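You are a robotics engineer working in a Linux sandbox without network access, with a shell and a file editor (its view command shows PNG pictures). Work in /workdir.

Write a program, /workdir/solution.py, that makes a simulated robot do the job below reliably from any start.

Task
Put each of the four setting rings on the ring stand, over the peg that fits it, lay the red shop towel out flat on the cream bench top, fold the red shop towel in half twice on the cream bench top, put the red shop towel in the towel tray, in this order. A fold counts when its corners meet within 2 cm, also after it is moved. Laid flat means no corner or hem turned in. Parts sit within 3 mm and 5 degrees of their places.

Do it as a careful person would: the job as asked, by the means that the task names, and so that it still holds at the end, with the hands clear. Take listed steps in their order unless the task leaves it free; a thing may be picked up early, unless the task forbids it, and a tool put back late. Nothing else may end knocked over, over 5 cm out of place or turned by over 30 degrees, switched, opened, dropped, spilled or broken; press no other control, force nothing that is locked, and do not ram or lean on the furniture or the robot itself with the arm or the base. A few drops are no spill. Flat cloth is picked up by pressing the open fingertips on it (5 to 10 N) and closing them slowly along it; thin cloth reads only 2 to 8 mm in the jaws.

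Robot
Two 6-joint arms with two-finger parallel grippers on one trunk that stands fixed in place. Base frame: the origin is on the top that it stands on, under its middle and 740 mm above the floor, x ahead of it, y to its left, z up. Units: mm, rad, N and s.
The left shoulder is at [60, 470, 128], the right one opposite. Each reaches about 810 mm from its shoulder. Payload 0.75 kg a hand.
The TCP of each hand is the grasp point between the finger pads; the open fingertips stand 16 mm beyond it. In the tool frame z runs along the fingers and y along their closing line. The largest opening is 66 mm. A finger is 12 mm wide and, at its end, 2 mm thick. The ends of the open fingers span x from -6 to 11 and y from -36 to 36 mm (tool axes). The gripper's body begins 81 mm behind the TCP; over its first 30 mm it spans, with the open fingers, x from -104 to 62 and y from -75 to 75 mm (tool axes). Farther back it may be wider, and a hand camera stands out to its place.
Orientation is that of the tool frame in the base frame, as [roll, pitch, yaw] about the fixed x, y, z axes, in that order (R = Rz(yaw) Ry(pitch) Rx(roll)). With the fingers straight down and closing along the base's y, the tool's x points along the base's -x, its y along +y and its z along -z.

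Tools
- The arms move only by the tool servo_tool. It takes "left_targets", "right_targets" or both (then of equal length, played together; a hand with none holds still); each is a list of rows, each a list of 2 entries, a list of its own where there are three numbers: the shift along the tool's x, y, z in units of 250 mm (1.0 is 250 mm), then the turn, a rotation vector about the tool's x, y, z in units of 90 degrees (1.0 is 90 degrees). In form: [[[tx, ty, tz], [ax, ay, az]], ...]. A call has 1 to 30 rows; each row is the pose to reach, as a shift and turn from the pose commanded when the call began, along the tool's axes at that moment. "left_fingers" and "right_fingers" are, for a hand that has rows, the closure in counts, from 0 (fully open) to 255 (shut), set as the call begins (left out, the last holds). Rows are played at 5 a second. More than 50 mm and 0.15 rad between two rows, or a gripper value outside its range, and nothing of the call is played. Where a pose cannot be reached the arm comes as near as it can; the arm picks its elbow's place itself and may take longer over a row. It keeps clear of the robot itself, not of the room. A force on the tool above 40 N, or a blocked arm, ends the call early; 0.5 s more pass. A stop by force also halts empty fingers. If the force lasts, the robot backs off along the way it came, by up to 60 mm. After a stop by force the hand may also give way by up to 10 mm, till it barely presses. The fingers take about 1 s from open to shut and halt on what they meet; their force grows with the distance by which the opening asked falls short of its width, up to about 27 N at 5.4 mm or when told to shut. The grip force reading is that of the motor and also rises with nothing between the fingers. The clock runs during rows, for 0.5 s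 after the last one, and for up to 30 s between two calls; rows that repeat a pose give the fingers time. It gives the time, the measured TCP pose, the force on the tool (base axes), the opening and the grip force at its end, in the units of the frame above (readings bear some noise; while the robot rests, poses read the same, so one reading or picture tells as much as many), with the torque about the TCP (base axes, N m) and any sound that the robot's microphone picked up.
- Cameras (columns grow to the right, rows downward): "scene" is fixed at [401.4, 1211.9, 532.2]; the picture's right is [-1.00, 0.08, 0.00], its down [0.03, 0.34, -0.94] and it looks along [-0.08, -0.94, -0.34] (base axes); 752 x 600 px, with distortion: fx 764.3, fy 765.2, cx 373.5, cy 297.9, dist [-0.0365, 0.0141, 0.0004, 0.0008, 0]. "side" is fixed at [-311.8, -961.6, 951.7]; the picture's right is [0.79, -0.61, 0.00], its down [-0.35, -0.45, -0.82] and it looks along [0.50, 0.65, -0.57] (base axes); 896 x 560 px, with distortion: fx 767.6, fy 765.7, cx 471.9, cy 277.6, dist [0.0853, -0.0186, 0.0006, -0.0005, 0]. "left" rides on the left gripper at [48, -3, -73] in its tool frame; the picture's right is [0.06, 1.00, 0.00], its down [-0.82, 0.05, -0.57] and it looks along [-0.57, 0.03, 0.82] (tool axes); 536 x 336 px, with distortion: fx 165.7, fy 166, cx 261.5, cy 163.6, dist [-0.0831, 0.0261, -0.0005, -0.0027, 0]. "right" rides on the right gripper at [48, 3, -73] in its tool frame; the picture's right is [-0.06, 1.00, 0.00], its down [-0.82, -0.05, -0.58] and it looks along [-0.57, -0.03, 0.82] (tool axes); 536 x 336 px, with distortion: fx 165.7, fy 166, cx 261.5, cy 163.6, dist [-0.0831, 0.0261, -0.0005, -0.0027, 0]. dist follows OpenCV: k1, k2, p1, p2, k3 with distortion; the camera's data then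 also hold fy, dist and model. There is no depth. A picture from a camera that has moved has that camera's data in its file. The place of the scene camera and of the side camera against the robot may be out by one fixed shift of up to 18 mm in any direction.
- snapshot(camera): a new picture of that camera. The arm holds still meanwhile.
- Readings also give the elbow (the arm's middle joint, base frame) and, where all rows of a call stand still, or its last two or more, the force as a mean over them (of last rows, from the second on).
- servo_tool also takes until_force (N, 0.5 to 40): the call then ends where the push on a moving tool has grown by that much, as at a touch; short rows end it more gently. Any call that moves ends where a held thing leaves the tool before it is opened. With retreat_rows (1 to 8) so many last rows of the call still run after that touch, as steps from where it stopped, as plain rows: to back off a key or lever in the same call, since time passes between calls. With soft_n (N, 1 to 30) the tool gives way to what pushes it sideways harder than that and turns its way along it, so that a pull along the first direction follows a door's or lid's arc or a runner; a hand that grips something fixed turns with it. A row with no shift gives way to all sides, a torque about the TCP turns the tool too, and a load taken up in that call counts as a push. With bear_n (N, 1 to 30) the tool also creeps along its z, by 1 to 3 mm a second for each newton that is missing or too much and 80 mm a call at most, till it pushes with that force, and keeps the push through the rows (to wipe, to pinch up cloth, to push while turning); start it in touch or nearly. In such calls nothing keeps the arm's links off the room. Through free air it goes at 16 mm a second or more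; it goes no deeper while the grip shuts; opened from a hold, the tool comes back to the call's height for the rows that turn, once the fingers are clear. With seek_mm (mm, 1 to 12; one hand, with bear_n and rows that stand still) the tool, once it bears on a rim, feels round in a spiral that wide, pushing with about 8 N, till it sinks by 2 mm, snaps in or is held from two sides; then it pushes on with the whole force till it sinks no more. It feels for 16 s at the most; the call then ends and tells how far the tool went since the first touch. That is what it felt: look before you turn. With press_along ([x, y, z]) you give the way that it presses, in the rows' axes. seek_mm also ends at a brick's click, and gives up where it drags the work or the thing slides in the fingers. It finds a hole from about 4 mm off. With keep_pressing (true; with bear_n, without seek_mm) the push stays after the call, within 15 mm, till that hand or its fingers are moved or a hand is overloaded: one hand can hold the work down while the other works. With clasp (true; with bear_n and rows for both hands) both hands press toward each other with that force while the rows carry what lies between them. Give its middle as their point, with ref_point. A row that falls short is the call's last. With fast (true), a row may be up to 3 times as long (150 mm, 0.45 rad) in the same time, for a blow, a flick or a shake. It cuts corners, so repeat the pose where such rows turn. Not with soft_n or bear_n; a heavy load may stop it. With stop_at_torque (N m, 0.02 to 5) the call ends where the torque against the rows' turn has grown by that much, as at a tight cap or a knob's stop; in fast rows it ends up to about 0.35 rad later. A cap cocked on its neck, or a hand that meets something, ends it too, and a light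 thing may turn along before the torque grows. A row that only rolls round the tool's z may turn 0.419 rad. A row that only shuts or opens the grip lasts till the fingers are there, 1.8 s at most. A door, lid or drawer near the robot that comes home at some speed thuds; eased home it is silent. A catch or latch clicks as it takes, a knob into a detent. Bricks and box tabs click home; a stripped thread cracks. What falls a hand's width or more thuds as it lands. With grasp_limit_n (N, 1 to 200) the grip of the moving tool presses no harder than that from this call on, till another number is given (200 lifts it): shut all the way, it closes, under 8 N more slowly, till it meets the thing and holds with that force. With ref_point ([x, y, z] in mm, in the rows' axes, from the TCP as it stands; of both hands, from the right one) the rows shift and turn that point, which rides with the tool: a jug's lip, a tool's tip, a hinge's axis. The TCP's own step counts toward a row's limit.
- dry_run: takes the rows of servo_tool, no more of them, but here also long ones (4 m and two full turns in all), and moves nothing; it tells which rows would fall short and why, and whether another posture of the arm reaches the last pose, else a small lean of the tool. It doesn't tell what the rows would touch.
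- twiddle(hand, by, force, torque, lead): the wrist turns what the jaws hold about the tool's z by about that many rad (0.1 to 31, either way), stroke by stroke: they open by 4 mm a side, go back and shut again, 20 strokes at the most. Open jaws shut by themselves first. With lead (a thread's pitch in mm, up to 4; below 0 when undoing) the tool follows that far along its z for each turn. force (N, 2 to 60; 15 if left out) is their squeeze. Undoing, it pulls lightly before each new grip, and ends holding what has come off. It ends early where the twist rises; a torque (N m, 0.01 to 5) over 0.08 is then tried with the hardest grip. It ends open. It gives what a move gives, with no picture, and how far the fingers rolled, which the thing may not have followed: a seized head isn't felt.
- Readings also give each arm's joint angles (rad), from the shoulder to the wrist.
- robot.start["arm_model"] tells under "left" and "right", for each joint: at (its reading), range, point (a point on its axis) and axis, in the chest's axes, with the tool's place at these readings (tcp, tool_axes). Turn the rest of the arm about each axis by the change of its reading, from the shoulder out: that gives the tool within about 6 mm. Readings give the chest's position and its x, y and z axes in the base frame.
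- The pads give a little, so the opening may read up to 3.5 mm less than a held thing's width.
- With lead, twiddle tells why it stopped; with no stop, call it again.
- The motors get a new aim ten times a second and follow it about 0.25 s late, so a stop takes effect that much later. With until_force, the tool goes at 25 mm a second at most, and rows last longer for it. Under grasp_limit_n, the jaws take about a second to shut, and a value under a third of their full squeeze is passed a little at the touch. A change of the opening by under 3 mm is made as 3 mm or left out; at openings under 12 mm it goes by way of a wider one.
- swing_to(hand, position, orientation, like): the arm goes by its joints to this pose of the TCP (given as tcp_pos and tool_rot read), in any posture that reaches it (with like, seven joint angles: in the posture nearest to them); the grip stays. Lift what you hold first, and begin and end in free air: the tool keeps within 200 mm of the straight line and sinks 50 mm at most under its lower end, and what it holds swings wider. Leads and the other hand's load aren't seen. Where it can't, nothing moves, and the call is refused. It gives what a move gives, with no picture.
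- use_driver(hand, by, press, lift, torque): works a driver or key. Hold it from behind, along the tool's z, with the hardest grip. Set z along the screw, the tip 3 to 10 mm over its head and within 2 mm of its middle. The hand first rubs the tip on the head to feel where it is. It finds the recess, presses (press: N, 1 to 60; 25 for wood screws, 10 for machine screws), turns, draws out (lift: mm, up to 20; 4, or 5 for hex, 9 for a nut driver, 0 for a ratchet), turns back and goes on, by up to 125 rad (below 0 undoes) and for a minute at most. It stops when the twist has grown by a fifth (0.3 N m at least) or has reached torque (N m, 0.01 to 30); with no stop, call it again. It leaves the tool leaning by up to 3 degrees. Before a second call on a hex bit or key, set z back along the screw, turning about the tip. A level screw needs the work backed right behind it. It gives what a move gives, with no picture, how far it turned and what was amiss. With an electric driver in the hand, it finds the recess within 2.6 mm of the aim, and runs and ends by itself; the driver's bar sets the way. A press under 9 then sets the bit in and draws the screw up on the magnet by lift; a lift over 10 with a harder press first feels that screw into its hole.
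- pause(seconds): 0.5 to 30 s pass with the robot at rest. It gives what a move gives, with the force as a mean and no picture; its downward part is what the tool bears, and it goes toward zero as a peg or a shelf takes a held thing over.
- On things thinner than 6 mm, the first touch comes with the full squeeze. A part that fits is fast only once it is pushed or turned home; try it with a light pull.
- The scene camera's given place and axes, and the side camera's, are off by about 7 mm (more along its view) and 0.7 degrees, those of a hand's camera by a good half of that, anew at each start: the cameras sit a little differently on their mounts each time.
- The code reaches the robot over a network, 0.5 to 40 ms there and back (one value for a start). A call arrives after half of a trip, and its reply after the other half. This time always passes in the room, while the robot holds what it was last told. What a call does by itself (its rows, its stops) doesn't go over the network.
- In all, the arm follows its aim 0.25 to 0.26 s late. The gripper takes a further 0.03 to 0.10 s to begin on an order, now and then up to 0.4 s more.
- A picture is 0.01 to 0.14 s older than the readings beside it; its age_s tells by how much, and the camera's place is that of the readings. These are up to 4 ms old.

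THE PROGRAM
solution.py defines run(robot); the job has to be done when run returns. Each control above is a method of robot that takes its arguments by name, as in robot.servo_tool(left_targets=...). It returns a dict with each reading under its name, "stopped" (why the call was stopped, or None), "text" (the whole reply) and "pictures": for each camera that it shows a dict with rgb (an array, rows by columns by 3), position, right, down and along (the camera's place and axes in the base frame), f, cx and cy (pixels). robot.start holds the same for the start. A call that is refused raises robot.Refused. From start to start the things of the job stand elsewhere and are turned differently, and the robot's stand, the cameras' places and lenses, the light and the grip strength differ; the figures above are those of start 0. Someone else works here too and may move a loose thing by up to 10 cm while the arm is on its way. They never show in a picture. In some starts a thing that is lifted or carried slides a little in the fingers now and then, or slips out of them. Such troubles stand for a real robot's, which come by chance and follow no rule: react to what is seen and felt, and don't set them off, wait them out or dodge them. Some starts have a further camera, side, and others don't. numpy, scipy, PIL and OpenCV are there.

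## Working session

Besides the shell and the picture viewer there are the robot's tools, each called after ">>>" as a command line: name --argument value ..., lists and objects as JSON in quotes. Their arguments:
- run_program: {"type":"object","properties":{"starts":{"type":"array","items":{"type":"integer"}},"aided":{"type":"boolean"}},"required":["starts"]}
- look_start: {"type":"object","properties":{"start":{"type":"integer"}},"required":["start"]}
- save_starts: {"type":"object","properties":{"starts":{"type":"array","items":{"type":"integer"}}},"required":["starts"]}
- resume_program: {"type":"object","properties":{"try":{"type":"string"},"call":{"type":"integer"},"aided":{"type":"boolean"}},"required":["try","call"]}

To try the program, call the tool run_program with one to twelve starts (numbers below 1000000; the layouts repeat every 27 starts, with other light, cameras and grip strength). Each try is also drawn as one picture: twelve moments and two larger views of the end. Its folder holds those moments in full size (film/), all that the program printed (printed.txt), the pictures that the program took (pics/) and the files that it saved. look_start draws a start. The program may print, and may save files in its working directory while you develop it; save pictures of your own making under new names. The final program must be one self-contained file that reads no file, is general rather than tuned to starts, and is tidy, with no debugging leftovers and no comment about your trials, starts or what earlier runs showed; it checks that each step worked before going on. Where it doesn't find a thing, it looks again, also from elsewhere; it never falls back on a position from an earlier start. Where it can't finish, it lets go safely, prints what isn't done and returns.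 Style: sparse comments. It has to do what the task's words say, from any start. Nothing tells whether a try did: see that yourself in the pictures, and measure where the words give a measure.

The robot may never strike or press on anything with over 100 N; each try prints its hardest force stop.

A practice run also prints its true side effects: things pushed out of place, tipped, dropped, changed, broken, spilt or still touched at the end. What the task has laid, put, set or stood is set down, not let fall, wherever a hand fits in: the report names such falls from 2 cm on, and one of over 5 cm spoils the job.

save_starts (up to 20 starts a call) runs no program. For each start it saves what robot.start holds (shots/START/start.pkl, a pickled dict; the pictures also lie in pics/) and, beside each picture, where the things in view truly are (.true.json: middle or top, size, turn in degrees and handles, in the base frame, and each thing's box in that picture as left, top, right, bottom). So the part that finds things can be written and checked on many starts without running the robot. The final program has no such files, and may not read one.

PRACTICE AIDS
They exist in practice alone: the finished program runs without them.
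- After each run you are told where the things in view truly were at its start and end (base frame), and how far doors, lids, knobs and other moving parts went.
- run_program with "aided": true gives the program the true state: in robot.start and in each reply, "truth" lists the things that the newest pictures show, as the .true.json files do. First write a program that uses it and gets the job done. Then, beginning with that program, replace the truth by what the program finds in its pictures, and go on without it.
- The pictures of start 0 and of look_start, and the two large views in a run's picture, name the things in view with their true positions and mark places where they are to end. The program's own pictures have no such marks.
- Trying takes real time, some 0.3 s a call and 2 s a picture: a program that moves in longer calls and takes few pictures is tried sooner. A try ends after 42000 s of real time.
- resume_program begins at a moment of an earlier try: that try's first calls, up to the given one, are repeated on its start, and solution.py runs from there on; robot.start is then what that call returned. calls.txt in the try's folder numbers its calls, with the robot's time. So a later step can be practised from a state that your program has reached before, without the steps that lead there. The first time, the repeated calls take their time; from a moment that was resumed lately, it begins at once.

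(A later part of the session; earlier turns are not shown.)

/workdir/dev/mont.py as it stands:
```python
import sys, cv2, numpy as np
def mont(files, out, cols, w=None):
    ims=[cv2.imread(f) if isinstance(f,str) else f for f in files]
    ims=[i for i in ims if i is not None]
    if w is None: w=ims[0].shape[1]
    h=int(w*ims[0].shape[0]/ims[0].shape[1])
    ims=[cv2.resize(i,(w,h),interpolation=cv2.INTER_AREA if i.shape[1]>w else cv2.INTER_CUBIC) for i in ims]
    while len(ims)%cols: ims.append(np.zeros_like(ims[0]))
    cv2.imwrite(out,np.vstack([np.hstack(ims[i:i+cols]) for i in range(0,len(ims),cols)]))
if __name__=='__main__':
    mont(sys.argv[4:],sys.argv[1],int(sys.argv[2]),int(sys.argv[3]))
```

>>> run_program --starts '[0]' --aided true

```text
start 0: the program ran to its end; ended at 16 s after 8 calls; force stops 0; side effects: none; picture: runs/003_start0/film.png
truly, at the start (base frame, mm): ring stand middle [487.0, 239.0, 21.0], turned 158.0 degrees; tiny setting ring middle [488.0, 97.0, 8.0], turned 14.0 degrees; small setting ring middle [294.0, -151.0, 8.0], turned 102.0 degrees; middle setting ring middle [648.0, -409.0, 8.0], turned -145.0 degrees; large setting ring middle [569.0, -43.0, 8.0], turned 83.0 degrees; red shop towel middle [337.0, 360.0, 19.0], its own corners [[314.0, 357.0, 1.0], [277.0, 303.0, 15.0], [287.0, 283.0, 11.0], [408.0, 411.0, 1.0]], 25% lying open; cream bench top top [335.0, 30.0, 0.0], turned -90.0 degrees; towel tray top [320.0, -320.0, 4.0], turned -90.0 degrees; towel tray middle [320.0, -320.0, 15.0], turned -90.0 degrees
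truly, at the end (base frame, mm): ring stand middle [487.0, 239.0, 21.0], turned 158.0 degrees; tiny setting ring middle [488.0, 97.0, 8.0], turned 14.0 degrees; small setting ring middle [294.0, -151.0, 8.0], turned 102.0 degrees; middle setting ring middle [648.0, -409.0, 8.0], turned -145.0 degrees; large setting ring middle [569.0, -43.0, 8.0], turned 83.0 degrees; red shop towel middle [337.0, 360.0, 19.0], its own corners [[314.0, 357.0, 1.0], [277.0, 303.0, 15.0], [287.0, 283.0, 11.0], [408.0, 411.0, 1.0]], 25% lying open; cream bench top top [335.0, 30.0, 0.0], turned -90.0 degrees; towel tray top [320.0, -320.0, 4.0], turned -90.0 degrees; towel tray middle [320.0, -320.0, 15.0], turned -90.0 degrees
'tilt': 0, 'foot_top_z': [0.0, 16.0]}, {'name': 'middle setting ring', 'centre': [648.0, -409.0, 8.0], 'size': [46.0, 46.0, 16.0], 'yaw': -145.0, 'tilt': 0, 'foot_top_z': [0.0, 16.0]}, {'name': 'large setting ring', 'centre': [569.0, -43.0, 8.0], 'size': [54.0, 54.0, 16.0], 'yaw': 83.0, 'tilt': 0, 'foot_top_z': [0.0, 16.0]}, {'name': 'red shop towel', 'centre': [337.0, 360.0, 19.0], 'corners': [[318.0, 255.0, 1.0], [442.0, 404.0, 16.0], [283.0, 426.0, 38.0], [250.0, 332.0, 20.0]], 'top_z': 79.0, 'own_corners': [[314.0, 357.0, 1.0], [277.0, 303.0, 15.0], [287.0, 283.0, 11.0], [408.0, 411.0, 1.0]], 'lies_open': 0.25}, {'name': 'cream bench top', 'top': [335.0, 30.0, 0.0], 'size': [1230.0, 790.0], 'yaw': -90.0}, {'name': 'towel tray', 'top': [320.0, -320.0, 4.0], 'size': [227.0, 227.0], 'yaw': -90.0}, {'name': 'towel tray', 'centre': [320.0, -320.0, 15.0], 'size': [235.0, 235.0, 30.0], 'yaw': -90.0, 'tilt': 0, 'foot_top_z': [0.0, 30.0]}], 'pictures': {}}
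2.9701335430145264 time: 13.9
left_tcp_pos: [338.7, 247.1, 221.9]
left_tool_rot: [3.121, -0.024, 3.142]
left_contact_force: [-0.1, -0.3, -3.2]
left_ft_torque: [-0.12, -0.1, 0.0]
left_gripper_width: 33.0
left_finger_force: 0.2
left_joint angles: [0.675, 0.012, 0.0, 1.578, 0.0, 1.583, 0.674]
left_elbow: [109.0, 430.9, 426.9]
right_tcp_pos: [377.1, -649.8, 223.8]
right_tool_rot: [3.126, -0.035, -3.14]
right_contact_force: [0.6, -0.5, 1.2]
right_ft_torque: [0.03, 0.08, -0.01]
right_gripper_width: 66.0
right_finger_force: 0.1
right_joint angles: [-0.515, 0.042, 0.0, 1.536, -0.003, 1.602, -0.517]
right_elbow: [123.1, -505.9, 425.0]
left joints allow a turn about the tool's z of: [3.665, -2.269]
chest position: [0.1, 0.1, 128.2]
chest axes: [[1.0, 0.0, 0.0], [0.0, 1.0, 0.0], [0.0, 0.0, 1.0]] []
1.140434980392456 time: 15.5
left_tcp_pos: [299.6, 104.2, 194.6]
left_tool_rot: [-3.131, -0.019, 1.583]
left_contact_force: [-3.1, 4.8, -1.8]
left_ft_torque: [0.09, 0.03, 0.03]
left_gripper_width: 33.0
left_finger_force: 0.1
left_joint angles: [0.991, 0.286, 0.0, 1.3, -0.002, 1.578, -0.569]
left_elbow: [138.0, 351.0, 399.0]
right_tcp_pos: [377.1, -649.8, 223.7]
right_tool_rot: [3.126, -0.035, -3.14]
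right_contact_force: [0.5, -0.1, 1.1]
right_ft_torque: [0.07, 0.05, 0.01]
right_gripper_width: 66.0
right_finger_force: 0.1
right_joint angles: [-0.515, 0.042, 0.0, 1.536, -0.003, 1.602, -0.517]
right_elbow: [123.1, -505.9, 425.0]
chest position: [0.1, 0.1, 128.2]
chest axes: [[1.0, 0.0, 0.0], [0.0, 1.0, 0.0], [0.0, 0.0, 1.0]] []
```

```bash
cd /workdir; ls -R runs | head -60; cut -c1-700 runs/003_start0/printed.txt | grep -v -E '^(right_|chest|left_elbow)'; cat runs/003_start0/calls.txt | cut -c1-250
```

```text
runs:
003_start0

runs/003_start0:
calls.txt
film
film.png
pics
printed.txt
solution.py

runs/003_start0/film:
00_0s.png
01_0s.png
02_2s.png
03_2s.png
04_2s.png
05_7s.png
06_7s.png
07_14s.png
08_14s.png
09_14s.png
10_16s.png
11_16s.png

runs/003_start0/pics:
000_left.json
000_left.png
000_right.json
000_right.png
000_scene.json
000_scene.png
000_side.json
000_side.png
003_left.json
003_left.png
004_scene.json
004_scene.png
/workdir/runs/003_start0 ['.link', 'solution.py', 'printed.txt', 'pics'] 3.13.15 (main, Aug  5 2026, 12:25:43) [GCC 15.3.0] 2 True
['Refused', 'start']
dict_keys(['stopped', 'text', 'time', 'left_tcp_pos', 'left_tool_rot', 'left_contact_force', 'left_ft_torque', 'left_gripper_width', 'left_finger_force', 'left_joint angles', 'left_elbow', 'right_tcp_pos', 'right_tool_rot', 'right_contact_force', 'right_ft_torque', 'right_gripper_width', 'right_finger_force', 'right_joint angles', 'right_elbow', 'chest position', 'chest axes', 'truth', 'pictures', 'arm_model'])
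[{'name': 'ring stand', 'centre': [487.0, 239.0, 21.0], 'size': [240.0, 68.0, 42.0], 'yaw': 158.0, 'tilt': 0, 'foot_top_z': [0.0, 42.0]}, {'name': 'tiny setting ring', 'centre': [488.0, 97.0, 8.0], 'size': [32.0, 32.0, 16.0], 'yaw': 14.0, 'tilt': 0, 'foot_top_z': [0.0, 16.0]}, {'name': 'small setting ring', 'centre': [294.0, -151.0, 8.0], 'size': [38.0, 38.0, 16.0], 'yaw': 102.0, 'tilt': 0, 'foot_top_z': [0.0, 16.0]}, {'name': 'middle setting ring', 'centre': [648.0, -409.0, 8.0], 'size': [46.0, 46.0, 16.0], 'yaw': -145.0, 'tilt': 0, 'foot_top_z': [0.0, 16.0]}, {'name': 'large setting ring', 'centre': [569.0, -43.0, 8.0], 'size': [54.0, 54.0, 16.0], 'yaw': 83.0, 'tilt': 0, 'foot_top_z': [0.0
0.3914937973022461 time: 0.8
left_tcp_pos: [337.9, 247.6, 230.1]
left_tool_rot: [3.133, -0.009, -3.142]
left_contact_force: [1.5, -0.1, 0.8]
left_mean force: [0.94, -0.68, 0.18]
left_ft_torque: [-0.02, 0.05, -0.03]
left_gripper_width: 66.0
left_finger_force: 0.0
left_joint angles: [0.675, -0.003, 0.0, 1.569, 0.0, 1.59, 0.674]
left joints allow a turn about the tool's z of: [3.665, -2.269]
0.5637948513031006 time: 1.9
left_tcp_pos: [337.6, 248.2, 161.7]
left_tool_rot: [-3.142, 0.002, 3.141]
left_contact_force: [0.5, 0.0, 1.9]
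left_ft_torque: [0.07, 0.07, 0.01]
left_gripper_width: 66.0
left_finger_force: 0.1
left_joint angles: [0.675, 0.009, 0.0, 1.784, 0.0, 1.347, 0.674]
left joints allow a turn about the tool's z of: [3.665, -2.269]
0.4103231430053711 taken dict_keys(['stopped', 'text', 'taken', 'truth', 'pictures']) ['left']
0.718447208404541 ['scene']
2.2559540271759033 time: 7.4
left_tcp_pos: [337.5, 248.4, 160.9]
left_tool_rot: [-3.142, 0.002, 3.141]
left_contact_force: [0.5, -0.9, 2.0]
left_mean force: [0.55, -0.25, 2.2]
left_ft_torque: [0.06, 0.12, 0.02]
left_gripper_width: 66.0
left_finger_force: 0.1
left_joint angles: [0.675, 0.009, 0.0, 1.785, 0.0, 1.346, 0.674]
0.38977837562561035 {'stopped': None, 'text': 'left hand would fall short: row 1 (row 1: the arm is stretched; short by 266.0 mm and 0.0 rad; no clear posture reaches the last pose from here)', 'left hand would fall short': 'row 1 (row 1: the arm is stretched; short by 266.0 mm and 0.0 rad; no clear posture reaches the last pose from here)', 'truth': [{'name': 'ring stand', 'centre': [487.0, 239.0, 21.0], 'size': [240.0, 68.0, 42.0], 'yaw': 158.0, 'tilt': 0, 'foot_top_z': [0.0, 42.0]}, {'name': 'tiny setting ring', 'centre': [488.0, 97.0, 8.0], 'size': [32.0, 32.0, 16.0], 'yaw': 14.0, 'tilt': 0, 'foot_top_z': [0.0, 16.0]}, {'name': 'small setting ring', 'centre': [294.0, -151.0, 8.0], 'size'
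2.9701335430145264 time: 13.9
left_tcp_pos: [338.7, 247.1, 221.9]
left_tool_rot: [3.121, -0.024, 3.142]
left_contact_force: [-0.1, -0.3, -3.2]
left_ft_torque: [-0.12, -0.1, 0.0]
left_gripper_width: 33.0
left_finger_force: 0.2
left_joint angles: [0.675, 0.012, 0.0, 1.578, 0.0, 1.583, 0.674]
left joints allow a turn about the tool's z of: [3.665, -2.269]
1.140434980392456 time: 15.5
left_tcp_pos: [299.6, 104.2, 194.6]
left_tool_rot: [-3.131, -0.019, 1.583]
left_contact_force: [-3.1, 4.8, -1.8]
left_ft_torque: [0.09, 0.03, 0.03]
left_gripper_width: 33.0
left_finger_force: 0.1
left_joint angles: [0.991, 0.286, 0.0, 1.3, -0.002, 1.578, -0.569]
1 0.8 s servo_tool
2 1.9 s servo_tool
3 1.9 s snapshot
4 1.9 s snapshot
5 7.4 s pause
6 7.4 s dry_run
7 13.9 s servo_tool
8 15.5 s swing_to
```

View /workdir/runs/003_start0/film.png

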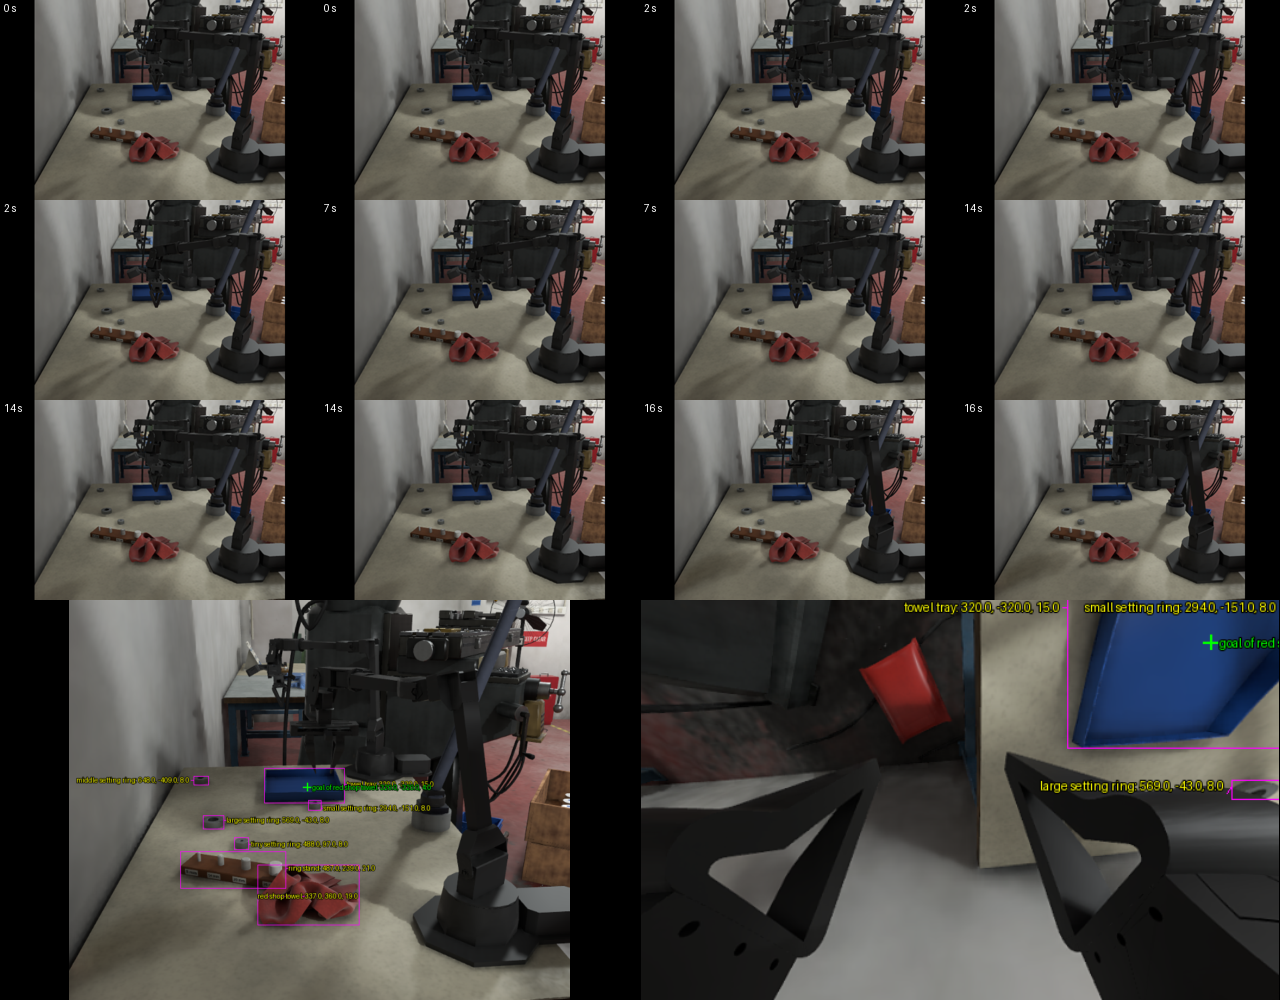

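```bash
cd /workdir; for s in 2 7 13 18; do cat shots/$s/pics/000_left.json; echo; done; python3 dev/mont.py /tmp/m2.png 2 804 $(for i in 2 7 13 18 0 16; do echo shots/$i/pics/000_left.png; done)
```

```text
{"position": [225.2, 224.3, 395.0], "right": [-0.0594, 0.9982, 0.0105], "down": [0.8206, 0.0428, 0.5699], "along": [0.5684, 0.0425, -0.8216], "f": 165.7, "cx": 261.5, "cy": 163.6, "fy": 166.0, "dist": [-0.0831, 0.0261, -0.0005, -0.0027, 0], "model": "radial", "age_s": 0.034}
{"position": [341.6, 327.8, 303.7], "right": [-0.057, 0.9983, 0.0062], "down": [0.824, 0.0437, 0.5649], "along": [0.5638, 0.0374, -0.8251], "f": 165.7, "cx": 261.5, "cy": 163.6, "fy": 166.0, "dist": [-0.0831, 0.0261, -0.0005, -0.0027, 0], "model": "radial", "age_s": 0.034}
{"position": [316.6, 204.0, 302.7], "right": [-0.0583, 0.9983, 0.0082], "down": [0.8237, 0.0435, 0.5653], "along": [0.5639, 0.0397, -0.8249], "f": 165.7, "cx": 261.5, "cy": 163.6, "fy": 166.0, "dist": [-0.0831, 0.0261, -0.0005, -0.0027, 0], "model": "radial", "age_s": 0.1}
{"position": [310.5, 214.5, 303.1], "right": [-0.0597, 0.9982, 0.0101], "down": [0.822, 0.0435, 0.5678], "along": [0.5663, 0.0421, -0.8232], "f": 165.7, "cx": 261.5, "cy": 163.6, "fy": 166.0, "dist": [-0.0831, 0.0261, -0.0005, -0.0027, 0], "model": "radial", "age_s": 0.036}
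```

View /tmp/m2.png

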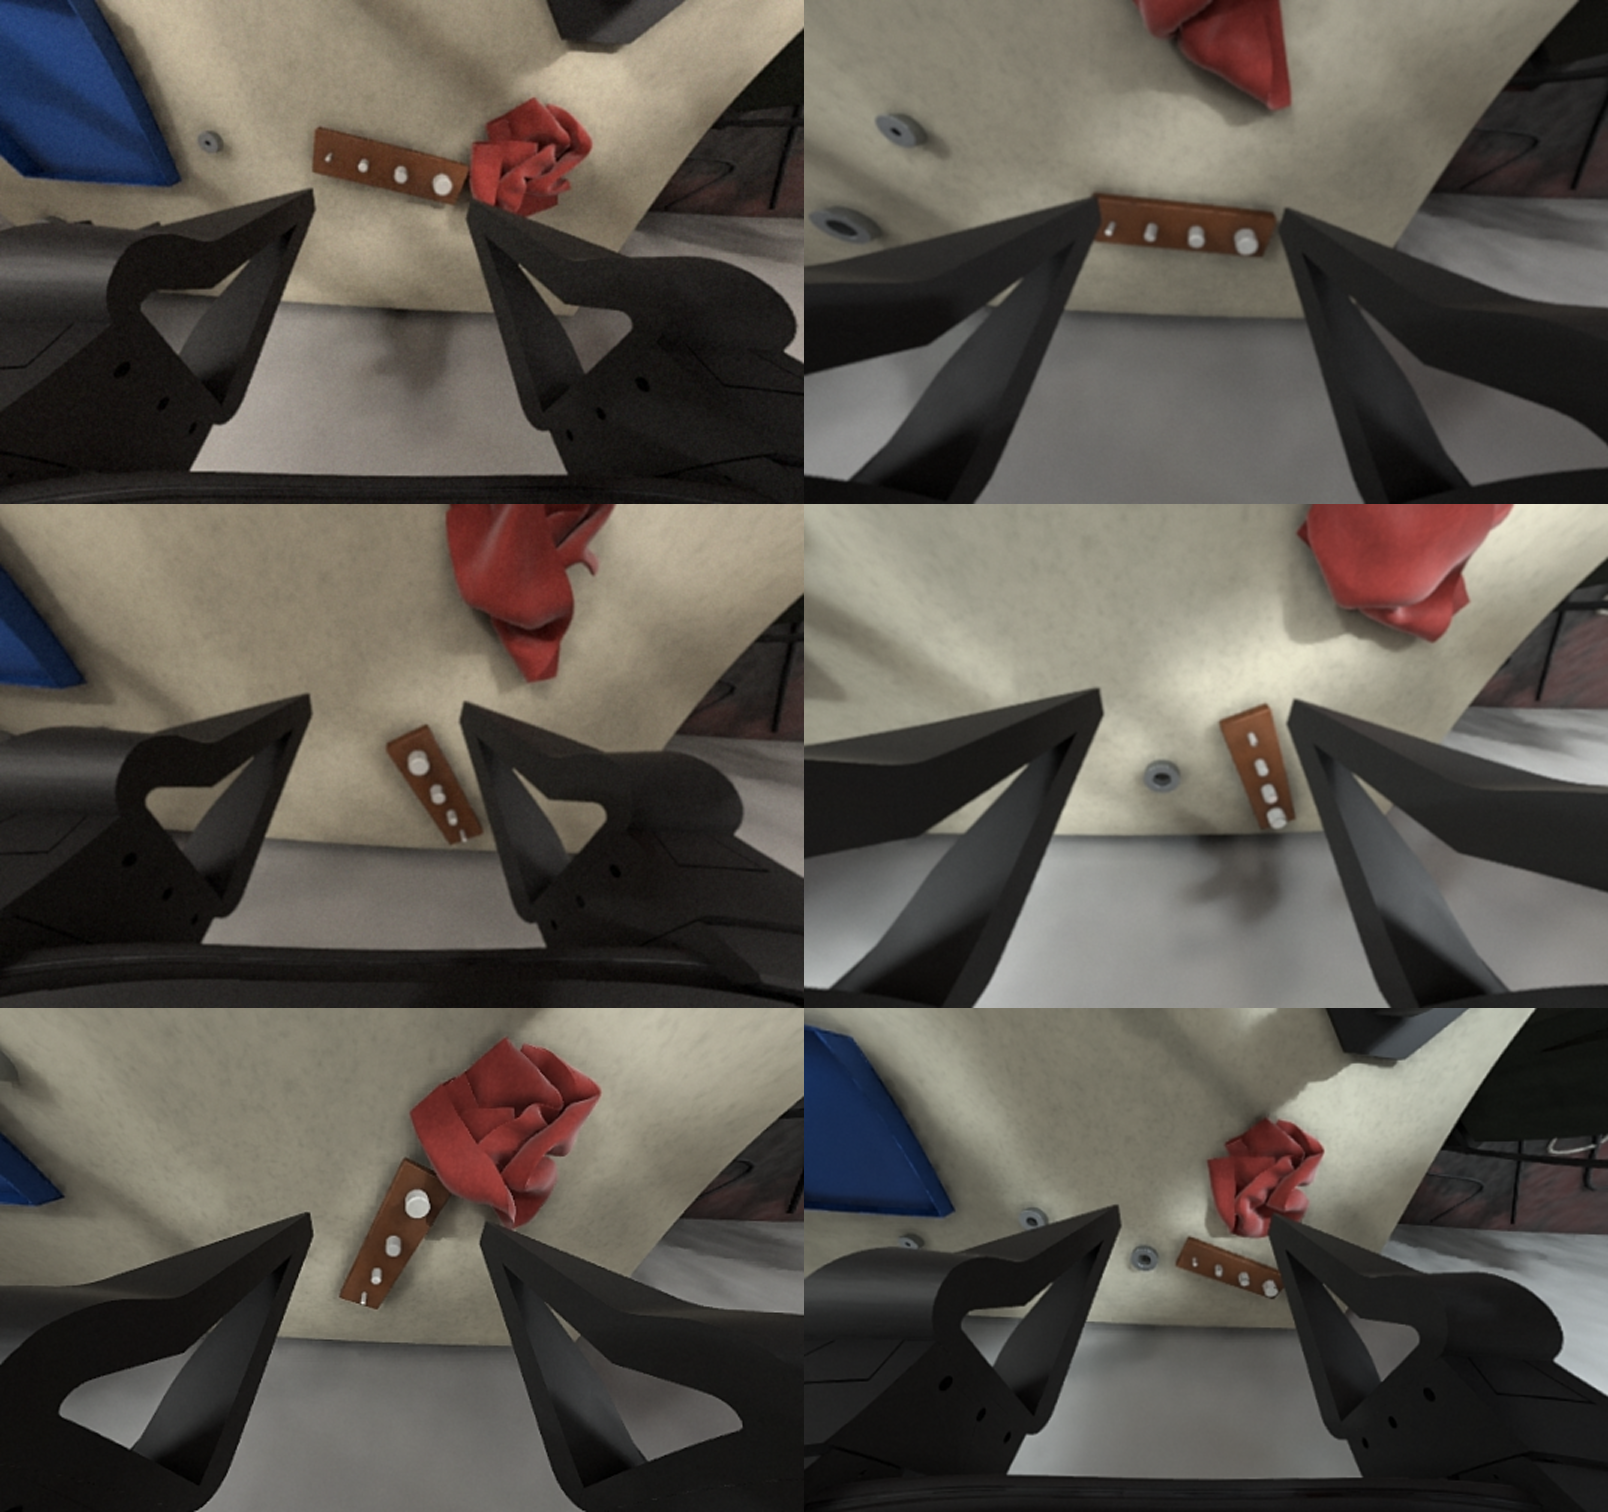

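```bash
cd /workdir; cat > dev/lib.py <<'E'
import numpy as np, pickle, time, os, sys, cv2
from scipy.spatial.transform import Rotation as Ro
J6=[0,1,3,4,5,6]
def rotv(v): return cv2.Rodrigues(np.asarray(v,float))[0]
def logr(R): return Ro.from_matrix(R).as_rotvec()
def pose(p,R):
    T=np.eye(4); T[:3,:3]=R; T[:3,3]=p; return T
def inv(T): return pose(-T[:3,:3].T@T[:3,3],T[:3,:3].T)
def tool_rot(heading,tilt=0.,spin=0.):
    # heading: way the camera looks; tilt: fingers lean that way; spin about the tool's z
    return rotv([0,0,heading])@rotv([0,-tilt,0])@np.diag([-1.,1,-1])@rotv([0,0,spin])
class Kin:
    def __init__(s,m,chest):
        s.at=np.array(m['at'])[J6]; s.pt=np.array(m['point'])[J6]+chest
        s.ax=np.array(m['axis'])[J6]; s.ax/=np.linalg.norm(s.ax,axis=1)[:,None]
        s.rng=np.array(m['range'])[J6]
        U,_,V=np.linalg.svd(np.array(m['tool_axes']).T)
        s.T0=pose(np.array(m['tcp'])+chest,U@V)
    def fk(s,q,full=False):
        T=np.eye(4); P=[];A=[]
        for j in range(6):
            P.append(T[:3,:3]@s.pt[j]+T[:3,3]); A.append(T[:3,:3]@s.ax[j])
            R=rotv(s.ax[j]*(q[j]-s.at[j])); T=T@pose(s.pt[j]-R@s.pt[j],R)
        T=T@s.T0
        if not full: return T
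        P=np.array(P);A=np.array(A)
        return T,np.vstack([np.cross(A,T[:3,3]-P).T,A.T]),P,A
    def ik(s,T,q):
        q=np.array(q,float); W=np.array([1,1,1,200,200,200.])
        for _ in range(30):
            F,J,_,_=s.fk(q,True)
            e=np.r_[T[:3,3]-F[:3,3],logr(T[:3,:3]@F[:3,:3].T)]*W
            if np.abs(e).max()<0.01: break
            J=J*W[:,None]; d=np.linalg.solve(J.T@J+np.eye(6)*4,J.T@e)
            q+=d*min(1,0.4/np.abs(d).max())
        return q,np.linalg.norm(e)
def read_pose(r,h): return pose(r[h+'_tcp_pos'],Ro.from_euler('xyz',r[h+'_tool_rot']).as_matrix())
def read_q(r,h): return np.array(r[h+'_joint angles'])[J6]
class Log:
    def __init__(s,robot): s.r=robot; s.log=[('start',{},robot.start)]; s.start=robot.start; s.Refused=robot.Refused; s.last=robot.start
    def __getattr__(s,n):
        def f(**k):
            r=getattr(s.r,n)(**k); s.log.append((n,k,r))
            if 'left_tcp_pos' in r: s.last=r
            return r
        return f
    def note(s,**k): s.log.append(('note',k,{}))
    def save(s,n='log.pkl'): pickle.dump(s.log,open(n,'wb'))
def rows_to(C,T,step=40,ang=0.13):
    D=inv(C)@T; v=logr(D[:3,:3]); n=int(max(1,np.ceil(max(np.linalg.norm(D[:3,3])/step,np.linalg.norm(v)/ang))))
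    return [[(D[:3,3]*k/n/250).tolist(),(v*k/n/(np.pi/2)).tolist()] for k in range(1,n+1)]
E
cat > solution.py <<'E'
import sys; sys.path.insert(0,'/workdir/dev')
from lib import *
def run(robot):
    R=Log(robot); rng=np.random.default_rng(1)
    try:
        C={}
        def swing(h,T):
            R.swing_to(hand=h,position=T[:3,3].tolist(),orientation=Ro.from_matrix(T[:3,:3]).as_euler('xyz').tolist()); C[h]=T
            R.note(h=h,cmd=T)
        def go(h,T,**k):
            R.servo_tool(**{h+'_targets':rows_to(C[h],T)},**k); C[h]=T; R.note(h=h,cmd=T)
        park={'left':pose([300,470,280],tool_rot(0)),'right':pose([300,-470,280],tool_rot(0))}
        for h in park: swing(h,park[h])
        for h,sg in (('left',1),('right',-1)):
            for c in (0,64,128,192,255,0):
                R.servo_tool(**{h+'_targets':[[[0,0,0],[0,0,0]]]*5,h+'_fingers':c}); R.snapshot(camera=h)
            for k in range(36):
                while True:
                    az=-sg*rng.uniform(0.0,1.15); rad=rng.uniform(300,620); z=rng.uniform(110,330)
                    p=np.array([60+rad*np.cos(az),sg*470+rad*np.sin(az),z])
                    tilt=rng.uniform(-0.25,0.5)+max(0,rad-480)/400
                    if p[0]<560 and rad-200*np.sin(tilt)<540 and np.hypot(rad-200*np.sin(tilt),z+200*np.cos(tilt)-128)<585: break
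                T=pose(p,tool_rot(az,tilt,rng.uniform(-1.2,1.2)))
                go(h,T); R.pause(seconds=0.5); R.snapshot(camera=h)
                if k%6==0: R.snapshot(camera='side'); R.snapshot(camera='scene')
            go(h,park[h])
        h='left'; T=pose([400,200,120],tool_rot(-0.5)); go(h,T)
        for ax in range(3):
            for d in [2]*8+[-2]*12+[2]*4:
                T=T.copy(); T[ax,3]+=d; go(h,T)
    finally: R.save()
E
```

```text
(no output)
```

>>> run_program --starts '[0,2,7,18]' --aided true

```text
start 0: the program ran to its end; ended at 325 s after 341 calls; force stops 0; side effects: none; picture: runs/004_start0/film.png
truly, at the start (base frame, mm): ring stand middle [487.0, 239.0, 21.0], turned 158.0 degrees; tiny setting ring middle [488.0, 97.0, 8.0], turned 14.0 degrees; small setting ring middle [294.0, -151.0, 8.0], turned 102.0 degrees; middle setting ring middle [648.0, -409.0, 8.0], turned -145.0 degrees; large setting ring middle [569.0, -43.0, 8.0], turned 83.0 degrees; red shop towel middle [337.0, 360.0, 19.0], its own corners [[314.0, 357.0, 1.0], [277.0, 303.0, 15.0], [287.0, 283.0, 11.0], [408.0, 411.0, 1.0]], 25% lying open; cream bench top top [335.0, 30.0, 0.0], turned -90.0 degrees; towel tray top [320.0, -320.0, 4.0], turned -90.0 degrees; towel tray middle [320.0, -320.0, 15.0], turned -90.0 degrees
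truly, at the end (base frame, mm): ring stand middle [487.0, 239.0, 21.0], turned 158.0 degrees; tiny setting ring middle [488.0, 97.0, 8.0], turned 14.0 degrees; small setting ring middle [294.0, -151.0, 8.0], turned 102.0 degrees; middle setting ring middle [648.0, -409.0, 8.0], turned -145.0 degrees; large setting ring middle [569.0, -43.0, 8.0], turned 83.0 degrees; red shop towel middle [337.0, 360.0, 19.0], its own corners [[314.0, 357.0, 1.0], [277.0, 303.0, 15.0], [287.0, 283.0, 11.0], [408.0, 411.0, 1.0]], 25% lying open; cream bench top top [335.0, 30.0, 0.0], turned -90.0 degrees; towel tray top [320.0, -320.0, 4.0], turned -90.0 degrees; towel tray middle [320.0, -320.0, 15.0], turned -90.0 degrees

start 2: the program ran to its end; ended at 340 s after 341 calls; force stops 0; side effects: none; picture: runs/004_start2/film.png
truly, at the start (base frame, mm): ring stand middle [343.0, 215.0, 21.0], turned 80.0 degrees; tiny setting ring middle [316.0, -70.0, 8.0], turned 58.0 degrees; small setting ring middle [495.0, -452.0, 8.0], turned 78.0 degrees; middle setting ring middle [520.0, -140.0, 8.0], turned 68.0 degrees; large setting ring middle [466.0, 15.0, 8.0], turned 126.0 degrees; red shop towel middle [325.0, 430.0, 17.0], its own corners [[296.0, 432.0, 1.0], [257.0, 374.0, 25.0], [294.0, 389.0, 15.0], [389.0, 520.0, 1.0]], 29% lying open; cream bench top top [285.0, 80.0, 0.0], turned -90.0 degrees; towel tray top [270.0, -270.0, 4.0], turned -90.0 degrees; towel tray middle [270.0, -270.0, 15.0], turned -90.0 degrees
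truly, at the end (base frame, mm): ring stand middle [343.0, 215.0, 21.0], turned 80.0 degrees; tiny setting ring middle [316.0, -70.0, 8.0], turned 58.0 degrees; small setting ring middle [495.0, -452.0, 8.0], turned 78.0 degrees; middle setting ring middle [520.0, -140.0, 8.0], turned 68.0 degrees; large setting ring middle [466.0, 15.0, 8.0], turned 126.0 degrees; red shop towel middle [325.0, 430.0, 17.0], its own corners [[296.0, 432.0, 1.0], [257.0, 374.0, 25.0], [294.0, 389.0, 15.0], [389.0, 520.0, 1.0]], 29% lying open; cream bench top top [285.0, 80.0, 0.0], turned -90.0 degrees; towel tray top [270.0, -270.0, 4.0], turned -90.0 degrees; towel tray middle [270.0, -270.0, 15.0], turned -90.0 degrees

start 7: the program ran to its end; ended at 325 s after 341 calls; force stops 0; side effects: none; picture: runs/004_start7/film.png
truly, at the start (base frame, mm): ring stand middle [527.0, 318.0, 21.0], turned 86.0 degrees; tiny setting ring middle [417.0, 4.0, 8.0], turned 16.0 degrees; small setting ring middle [631.0, -111.0, 8.0], turned 122.0 degrees; middle setting ring middle [618.0, -465.0, 8.0], turned -24.0 degrees; large setting ring middle [552.0, -157.0, 8.0], turned 102.0 degrees; red shop towel middle [273.0, 329.0, 19.0], its own corners [[255.0, 321.0, 1.0], [223.0, 259.0, 10.0], [207.0, 273.0, 7.0], [371.0, 427.0, 4.0]], 22% lying open; cream bench top top [335.0, 30.0, 0.0], turned -90.0 degrees; towel tray top [320.0, -320.0, 4.0], turned -90.0 degrees; towel tray middle [320.0, -320.0, 15.0], turned -90.0 degrees
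truly, at the end (base frame, mm): ring stand middle [527.0, 318.0, 21.0], turned 86.0 degrees; tiny setting ring middle [417.0, 4.0, 8.0], turned 16.0 degrees; small setting ring middle [631.0, -111.0, 8.0], turned 122.0 degrees; middle setting ring middle [618.0, -465.0, 8.0], turned -24.0 degrees; large setting ring middle [552.0, -157.0, 8.0], turned 102.0 degrees; red shop towel middle [273.0, 329.0, 19.0], its own corners [[255.0, 321.0, 1.0], [223.0, 259.0, 10.0], [207.0, 273.0, 7.0], [371.0, 427.0, 4.0]], 22% lying open; cream bench top top [335.0, 30.0, 0.0], turned -90.0 degrees; towel tray top [320.0, -320.0, 4.0], turned -90.0 degrees; towel tray middle [320.0, -320.0, 15.0], turned -90.0 degrees

start 18: the program ran to its end; ended at 335 s after 341 calls; force stops 0; side effects: none; picture: runs/004_start18/film.png
truly, at the start (base frame, mm): ring stand middle [573.0, 352.0, 21.0], turned 25.0 degrees; tiny setting ring middle [565.0, -458.0, 8.0], turned 111.0 degrees; small setting ring middle [625.0, -298.0, 8.0], turned -117.0 degrees; middle setting ring middle [292.0, -130.0, 8.0], turned 80.0 degrees; large setting ring middle [575.0, 195.0, 8.0], turned 143.0 degrees; red shop towel middle [279.0, 414.0, 19.0], its own corners [[271.0, 399.0, 1.0], [239.0, 345.0, 12.0], [203.0, 372.0, 10.0], [316.0, 544.0, 1.0]], 22% lying open; cream bench top top [335.0, 30.0, 0.0], turned -90.0 degrees; towel tray top [320.0, -320.0, 4.0], turned -90.0 degrees; towel tray middle [320.0, -320.0, 15.0], turned -90.0 degrees
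truly, at the end (base frame, mm): ring stand middle [573.0, 352.0, 21.0], turned 25.0 degrees; tiny setting ring middle [565.0, -458.0, 8.0], turned 111.0 degrees; small setting ring middle [625.0, -298.0, 8.0], turned -117.0 degrees; middle setting ring middle [292.0, -130.0, 8.0], turned 80.0 degrees; large setting ring middle [575.0, 195.0, 8.0], turned 143.0 degrees; red shop towel middle [279.0, 414.0, 19.0], its own corners [[271.0, 399.0, 1.0], [239.0, 345.0, 12.0], [203.0, 372.0, 10.0], [316.0, 544.0, 1.0]], 22% lying open; cream bench top top [335.0, 30.0, 0.0], turned -90.0 degrees; towel tray top [320.0, -320.0, 4.0], turned -90.0 degrees; towel tray middle [320.0, -320.0, 15.0], turned -90.0 degrees
```

```bash
ls -la /workdir/runs/*/log.pkl
```

```text
-rw-r--r-- 1 agent agent 84724532 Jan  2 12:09 /workdir/runs/004_start0/log.pkl
-rw-r--r-- 1 agent agent 84724974 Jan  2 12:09 /workdir/runs/004_start18/log.pkl
-rw-r--r-- 1 agent agent 84724858 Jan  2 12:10 /workdir/runs/004_start2/log.pkl
-rw-r--r-- 1 agent agent 84725045 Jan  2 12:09 /workdir/runs/004_start7/log.pkl
```

```bash
cd /workdir; df -h . | tail -1; cat > dev/play.py <<'E'
from lib import *
np.set_printoptions(precision=1,suppress=True,linewidth=200)
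for run in sys.argv[1:]:
    L=pickle.load(open(run+'/log.pkl','rb')); s=L[0][2]
    K={h:Kin(s['arm_model'][h],np.array([0,0,128.])) for h in ('left','right')}
    last=s; prev={h:K[h].at for h in K}; D={h:[] for h in K}
    for i,(n,k,r) in enumerate(L):
        if 'left_tcp_pos' in r: last=r
        if n=='note':
            h=k['h']; rr=L[i+1][2] if i+1<len(L) and L[i+1][0]=='pause' else last
            qm,_=K[h].ik(read_pose(rr,h),read_q(rr,h)); qc,_=K[h].ik(k['cmd'],qm)
            q0,_=K[h].ik(read_pose(last,h),read_q(rr,h))
            D[h].append((qc,qm,qc-prev[h],read_pose(rr,h)[:3,3]-k['cmd'][:3,3],qm-read_q(rr,h),qm-q0,rr[h+'_contact_force'])); prev[h]=qc
    for h in K:
        print(run,h)
        for j in range(6):
            d=np.array([(x[0][j],x[1][j]-x[0][j],x[2][j],x[5][j]) for x in D[h][1:37]])
            up=d[d[:,2]>0.05];dn=d[d[:,2]<-0.05]
            print(j,'up %.1f +- %.1f  dn %.1f +- %.1f  creep %.1f'%(up[:,1].mean()*1e3,up[:,1].std()*1e3,dn[:,1].mean()*1e3,dn[:,1].std()*1e3,np.abs(d[:,3]).max()*1e3))
    if run==sys.argv[1]:
        for x in D['left'][38:]: print((x[1]-x[0])*1e3,x[3],x[6])
E
cd dev; python3 play.py ../runs/004_start0 ../runs/004_start7
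```

```text
/dev/vda        252G  2.1G   80G   3% /
../runs/004_start0 left
0 up -2.9 +- 2.5  dn 3.0 +- 4.3  creep 4.9
1 up 2.1 +- 3.4  dn 21.9 +- 11.8  creep 7.6
2 up 3.9 +- 6.7  dn 14.9 +- 7.2  creep 12.0
3 up nan +- nan  dn nan +- nan  creep 4.3
4 up -3.0 +- 4.7  dn 3.2 +- 4.4  creep 11.5
5 up -2.0 +- 4.0  dn 1.7 +- 4.1  creep 5.5
../runs/004_start0 right
0 up -1.0 +- 2.6  dn 2.0 +- 2.4  creep 6.8
1 up 3.6 +- 4.3  dn 28.1 +- 9.6  creep 7.1
2 up 1.5 +- 7.0  dn 16.1 +- 8.9  creep 8.0
3 up nan +- nan  dn nan +- nan  creep 8.5
4 up -4.9 +- 4.7  dn 4.1 +- 2.9  creep 12.8
5 up -2.5 +- 3.0  dn 4.0 +- 2.6  creep 10.2
[-2.4 -3.  22.2 -0.2  0.1  5. ] [-4.2  4.7 -5.1] [-3.7, 2.4, -1.4]
[ 1.7  2.7 14.7 -1.1 -3.   6.4] [-3.1  1.8 -5.4] [-3.2, 2.5, -1.3]
[ 5.3  5.3 13.5 -1.2 -4.4  6. ] [-3.6  0.2 -6.2] [-3.9, 2.7, -1.1]
[ 4.9  4.4 13.7  0.1 -8.   6.2] [-3.1 -0.3 -5.9] [-4.3, 4.3, -1.6]
[ 4.7  1.2 17.9  0.1 -9.   6.1] [-3.8  0.3 -5.7] [-4.6, 2.5, -1.2]
[ 3.5  1.7 14.7  0.  -6.3  4.9] [-3.2  0.5 -5. ] [-4.4, 2.7, -1.2]
[ 4.3  2.4 16.4  0.  -8.6  5.7] [-3.4  0.2 -5.8] [-4.7, 3.8, -1.8]
[ 3.2  3.7 14.   0.3 -5.6  4.5] [-3.1  0.5 -5.7] [-3.7, 2.0, -0.5]
[ 4.   2.  16.2  0.3 -6.1  5.3] [-3.7  0.5 -5.6] [-5.0, 3.1, -1.7]
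[ 0.4  8.4  6.5  0.3 -2.7  1.8] [-1.2  0.6 -5.6] [-1.6, 0.3, 1.3]
[-2.3 13.2 -0.8  0.3 -0.2 -1. ] [ 0.7  0.7 -5.6] [1.7, -0.4, 1.0]
[-2.7 18.4 -1.9 -0.6  2.8 -2.2] [ 0.6  1.2 -7.6] [2.6, -0.5, 1.2]
[-2.4 23.5 -4.   0.1  3.8 -2.1] [ 0.7  0.8 -9.2] [3.0, -1.8, 0.8]
[-3.8 29.1 -4.1 -0.1  3.3 -3.5] [  1.1   1.3 -11.6] [3.3, -2.4, 1.3]
[-3.4 34.2 -4.4 -0.3  2.7 -2. ] [  1.1   1.1 -13.7] [3.8, -3.1, 0.3]
[-3.8 38.4  1.1  0.1  1.1 -3.5] [  0.1   2.  -17. ] [5.1, -3.5, 0.2]
[-2.1 40.8  0.6  0.3 -0.9 -1.9] [  0.    1.1 -17.9] [4.7, -3.7, 0.4]
[-2.7 38.3  1.2 -0.  -0.9 -2.4] [  0.1   1.4 -16.9] [4.6, -4.1, -0.6]
[-2.7 38.5 -1.4  0.1  1.4 -2.4] [  0.3   1.2 -16.2] [4.9, -3.5, 0.2]
[-1.7 36.   1.3  0.3  1.3 -1.5] [ -0.5   1.3 -15.8] [5.0, -3.6, 0.0]
[-1.4 36.9  1.8  0.4 -0.2 -1.3] [ -0.5   1.1 -16.3] [4.7, -4.4, 0.2]
[ 1.7 32.1  8.9  0.4 -2.5  1.8] [ -2.5   1.  -16.3] [1.3, -0.9, -1.2]
[ 4.5 26.9 13.5  0.2 -2.8  4.7] [ -4.1   0.8 -15.4] [-2.0, 1.0, -1.6]
[ 6.4 22.6 16.3 -0.6 -5.3  6.8] [ -4.7   0.4 -14.4] [-1.7, 1.5, -2.2]
[ 6.7 17.  16.8 -1.3 -9.2  7.4] [ -4.1  -0.1 -12.2] [-3.6, 2.9, -2.1]
[ 6.1 21.3  9.  -1.4 -5.7  6.8] [ -2.8  -0.8 -11.8] [-0.2, -0.3, -1.7]
[ 6.2 25.4  2.9 -1.5 -3.7  6.9] [ -1.8  -1.6 -11.8] [0.7, -1.3, 0.1]
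[ 6.1 29.2  1.1 -0.9 -1.8  6.7] [ -1.8  -1.7 -12.9] [3.0, -3.0, 0.6]
[ 5.1 33.  -1.7  0.5 -0.   6.3] [ -1.4  -1.8 -13.7] [4.1, -3.5, 0.5]
[ 5.5 37.6 -1.7 -0.7  1.7  6. ] [ -1.7  -1.5 -15.6] [4.3, -4.0, -0.5]
[ 5.5 37.9  0.9 -1.5  0.9  6.3] [ -2.1  -1.  -16.4] [4.5, -4.0, -0.3]
[ 7.1 38.4  0.7 -1.6  0.7  7.9] [ -2.4  -1.6 -16.5] [4.5, -4.5, 0.7]
[ 4.3 39.3 -0.5  0.2  0.7  4.5] [ -1.6  -1.1 -16.5] [4.5, -3.2, -0.4]
[ 0.1 35.1  5.9  0.1 -1.6  0.4] [ -1.6   1.1 -16.6] [2.9, -3.1, -0.3]
[-1.9 30.6 12.2 -0.9 -4.3 -0.4] [ -1.9   2.7 -16.5] [2.6, -1.6, -0.3]
[-0.8 27.  17.6 -0.7 -6.   0.7] [ -3.1   3.  -16.5] [-0.5, -0.1, -2.1]
[-1.7 23.8 15.9  0.6 -6.3 -1.5] [ -2.5   2.7 -14.7] [-1.5, 0.8, -2.5]
[-1.6 19.7 17.7 -0.8 -6.9 -1.1] [ -2.6   3.1 -13.5] [-1.9, 1.7, -1.7]
[-1.8 15.8 16.1 -1.3 -5.3 -0.1] [ -2.3   3.1 -11.4] [-1.6, 2.0, -1.8]
[-2.7 11.4 14.9 -0.1 -5.  -2.3] [-1.9  3.  -9.2] [-3.4, 3.0, -2.4]
[-1.7  7.9 17.7 -0.3 -6.3 -1.2] [-2.5  3.  -8.5] [-2.7, 3.2, -0.7]
[-4.3  4.1 17.  -1.2 -6.7 -2.6] [-1.4  3.8 -6.7] [-4.1, 2.7, -2.1]
[-3.4  0.1 18.6  0.4 -7.6 -3.1] [-2.   3.4 -5.4] [-4.0, 3.0, -1.2]
[-1.8  0.2 18.8 -1.4 -6.5 -1. ] [-2.4  3.3 -5.5] [-4.6, 3.8, -1.3]
[-1.7  2.8 14.8  0.5 -6.5 -1.4] [-1.8  2.3 -5.5] [-4.0, 4.1, -1.8]
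[ 1.9  6.9  8.6  0.5 -4.4  2.1] [-1.8  0.3 -5.5] [-0.9, 0.3, -0.3]
[ 5.4 11.   2.4  0.5 -2.3  5.7] [-1.8 -1.7 -5.5] [0.3, -1.0, 1.1]
[ 5.7 15.2 -0.7 -1.  -0.   6.4] [-1.4 -1.8 -6.4] [2.6, -2.0, 1.8]
[ 4.7 18.4  0.4 -0.2  0.5  5.2] [-1.6 -1.3 -8.1] [3.0, -2.2, 2.0]
[ 4.2 20.   4.9 -0.2 -5.6  4.7] [ -1.5  -1.1 -10.1] [0.7, -1.2, 0.4]
[ 4.7 23.2  7.4 -1.5 -7.   6.4] [ -1.8  -0.8 -12.2] [-0.3, -0.2, -1.3]
[ 4.  24.5 12.2  0.8 -6.3  5.1] [ -3.    0.  -14.1] [-0.6, 0.6, -2.9]
[ 4.1 26.  16.5 -0.4 -6.9  4.5] [ -3.7   0.8 -16. ] [-1.6, 0.5, -2.5]
[ 4.  27.1 17.2 -0.4 -8.7  4.3] [ -3.5   0.7 -16.7] [-1.9, 0.6, -2.7]
[ 4.  28.6 16.1 -0.  -7.1  4.3] [ -3.5   0.6 -17. ] [-1.8, 1.1, -2.5]
[ 3.4 31.  14.9  0.3 -6.3  4.6] [ -3.2   0.6 -17.7] [-0.7, 1.0, -2.7]
[  3.3  31.2  20.4   0.5 -11.1   4.5] [ -3.6   0.9 -19.4] [-1.3, 0.8, -2.2]
[ 3.7 30.2 13.6  0.5 -3.3  4.9] [ -3.5   0.6 -17. ] [1.2, -1.8, -0.8]
[ 3.9 28.9  8.3  0.4  2.3  5.1] [ -3.3   0.4 -14.9] [0.8, -0.6, 0.3]
[ 4.  28.6  2.9 -0.4  4.1  4.4] [ -2.4  -0.2 -13.2] [2.5, -2.9, 0.2]
[ 3.7 25.9 -1.1 -0.6  3.8  5.2] [ -1.4  -0.8 -10.9] [3.8, -3.2, 0.9]
[ 3.4 24.  -0.4 -1.   3.   4. ] [ -1.3  -0.6 -10.3] [2.9, -3.4, 1.1]
[ 3.4 21.9  4.2 -0.7  2.4  3.9] [ -2.3   0.1 -10.7] [4.7, -3.5, 0.4]
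[ 3.5 20.6 -0.7 -1.   6.7  4.1] [-1.9 -0.2 -8.7] [2.2, -2.3, 2.0]
[ 2.7 18.4  0.5  0.1  2.5  3. ] [-1.4 -0.4 -8.1] [1.9, -1.6, 1.2]
[ 2.6 16.   4.1  0.1  1.2  3. ] [-2.   0.1 -8.1] [2.7, -2.0, 0.5]
[ 3.  14.2  1.6 -0.6  1.6  3.5] [-1.5 -0.3 -6.6] [2.7, -1.8, 1.3]
[ 3.7 13.2 -1.9 -1.1  3.1  4.4] [-1.1 -0.9 -5.2] [2.1, -2.2, 2.0]
[ 3.5 11.7 -0.9 -1.5  1.7  5.4] [-1.  -0.8 -4.8] [0.9, -0.6, 2.2]
[ 3.5 13.7  3.4 -1.5 -4.6  5.4] [-1.  -0.8 -6.9] [-0.4, 1.2, -0.4]
[ 3.2 15.1  8.5 -0.6 -6.3  3.7] [-1.9 -0.1 -9. ] [-1.7, 1.2, -0.8]
[ 4.  17.3 12.5 -1.5 -6.3  5.7] [ -2.9   0.5 -11.1] [-2.1, 1.0, -0.2]
[ 3.8 19.  15.6 -1.  -8.   4.4] [ -3.3   0.8 -12.7] [-2.6, 1.8, -2.7]
../runs/004_start7 left
0 up -2.8 +- 4.2  dn 1.7 +- 3.9  creep 4.5
1 up 0.8 +- 6.3  dn 20.1 +- 11.6  creep 6.3
2 up 4.4 +- 7.2  dn 16.8 +- 9.0  creep 8.6
3 up nan +- nan  dn nan +- nan  creep 7.3
4 up -4.9 +- 4.0  dn 2.3 +- 4.2  creep 9.3
5 up -3.4 +- 5.6  dn 2.1 +- 4.6  creep 15.1
../runs/004_start7 right
0 up -1.7 +- 3.9  dn 3.0 +- 2.5  creep 4.3
1 up 2.2 +- 6.2  dn 30.4 +- 10.7  creep 4.8
2 up -0.9 +- 8.4  dn 18.8 +- 11.4  creep 11.1
3 up nan +- nan  dn nan +- nan  creep 6.5
4 up -7.2 +- 5.9  dn 5.6 +- 4.8  creep 16.4
5 up -2.3 +- 5.4  dn 3.4 +- 3.8  creep 7.8/workdir/dev/play.py:19: RuntimeWarning: Mean of empty slice.
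  print(j,'up %.1f +- %.1f  dn %.1f +- %.1f  creep %.1f'%(up[:,1].mean()*1e3,up[:,1].std()*1e3,dn[:,1].mean()*1e3,dn[:,1].std()*1e3,np.abs(d[:,3]).max()*1e3))
numpy/_core/_methods.py:144: RuntimeWarning: invalid value encountered in scalar divide
  ret = ret.dtype.type(ret / rcount)
numpy/_core/_methods.py:222: RuntimeWarning: Degrees of freedom <= 0 for slice
  ret = _var(a, axis=axis, dtype=dtype, out=out, ddof=ddof,
numpy/_core/_methods.py:180: RuntimeWarning: invalid value encountered in divide
  arrmean = um.true_divide(arrmean, div, out=arrmean,
numpy/_core/_methods.py:214: RuntimeWarning: invalid value encountered in scalar divide
  ret = ret.dtype.type(ret / rcount)
```

```bash
cd /workdir; python3 dev/mont.py /tmp/m2.png 4 480 $(ls runs/004_start0/pics/*_left.png | sed -n '2,7p;8,21p')
```

```text
(no output)
```

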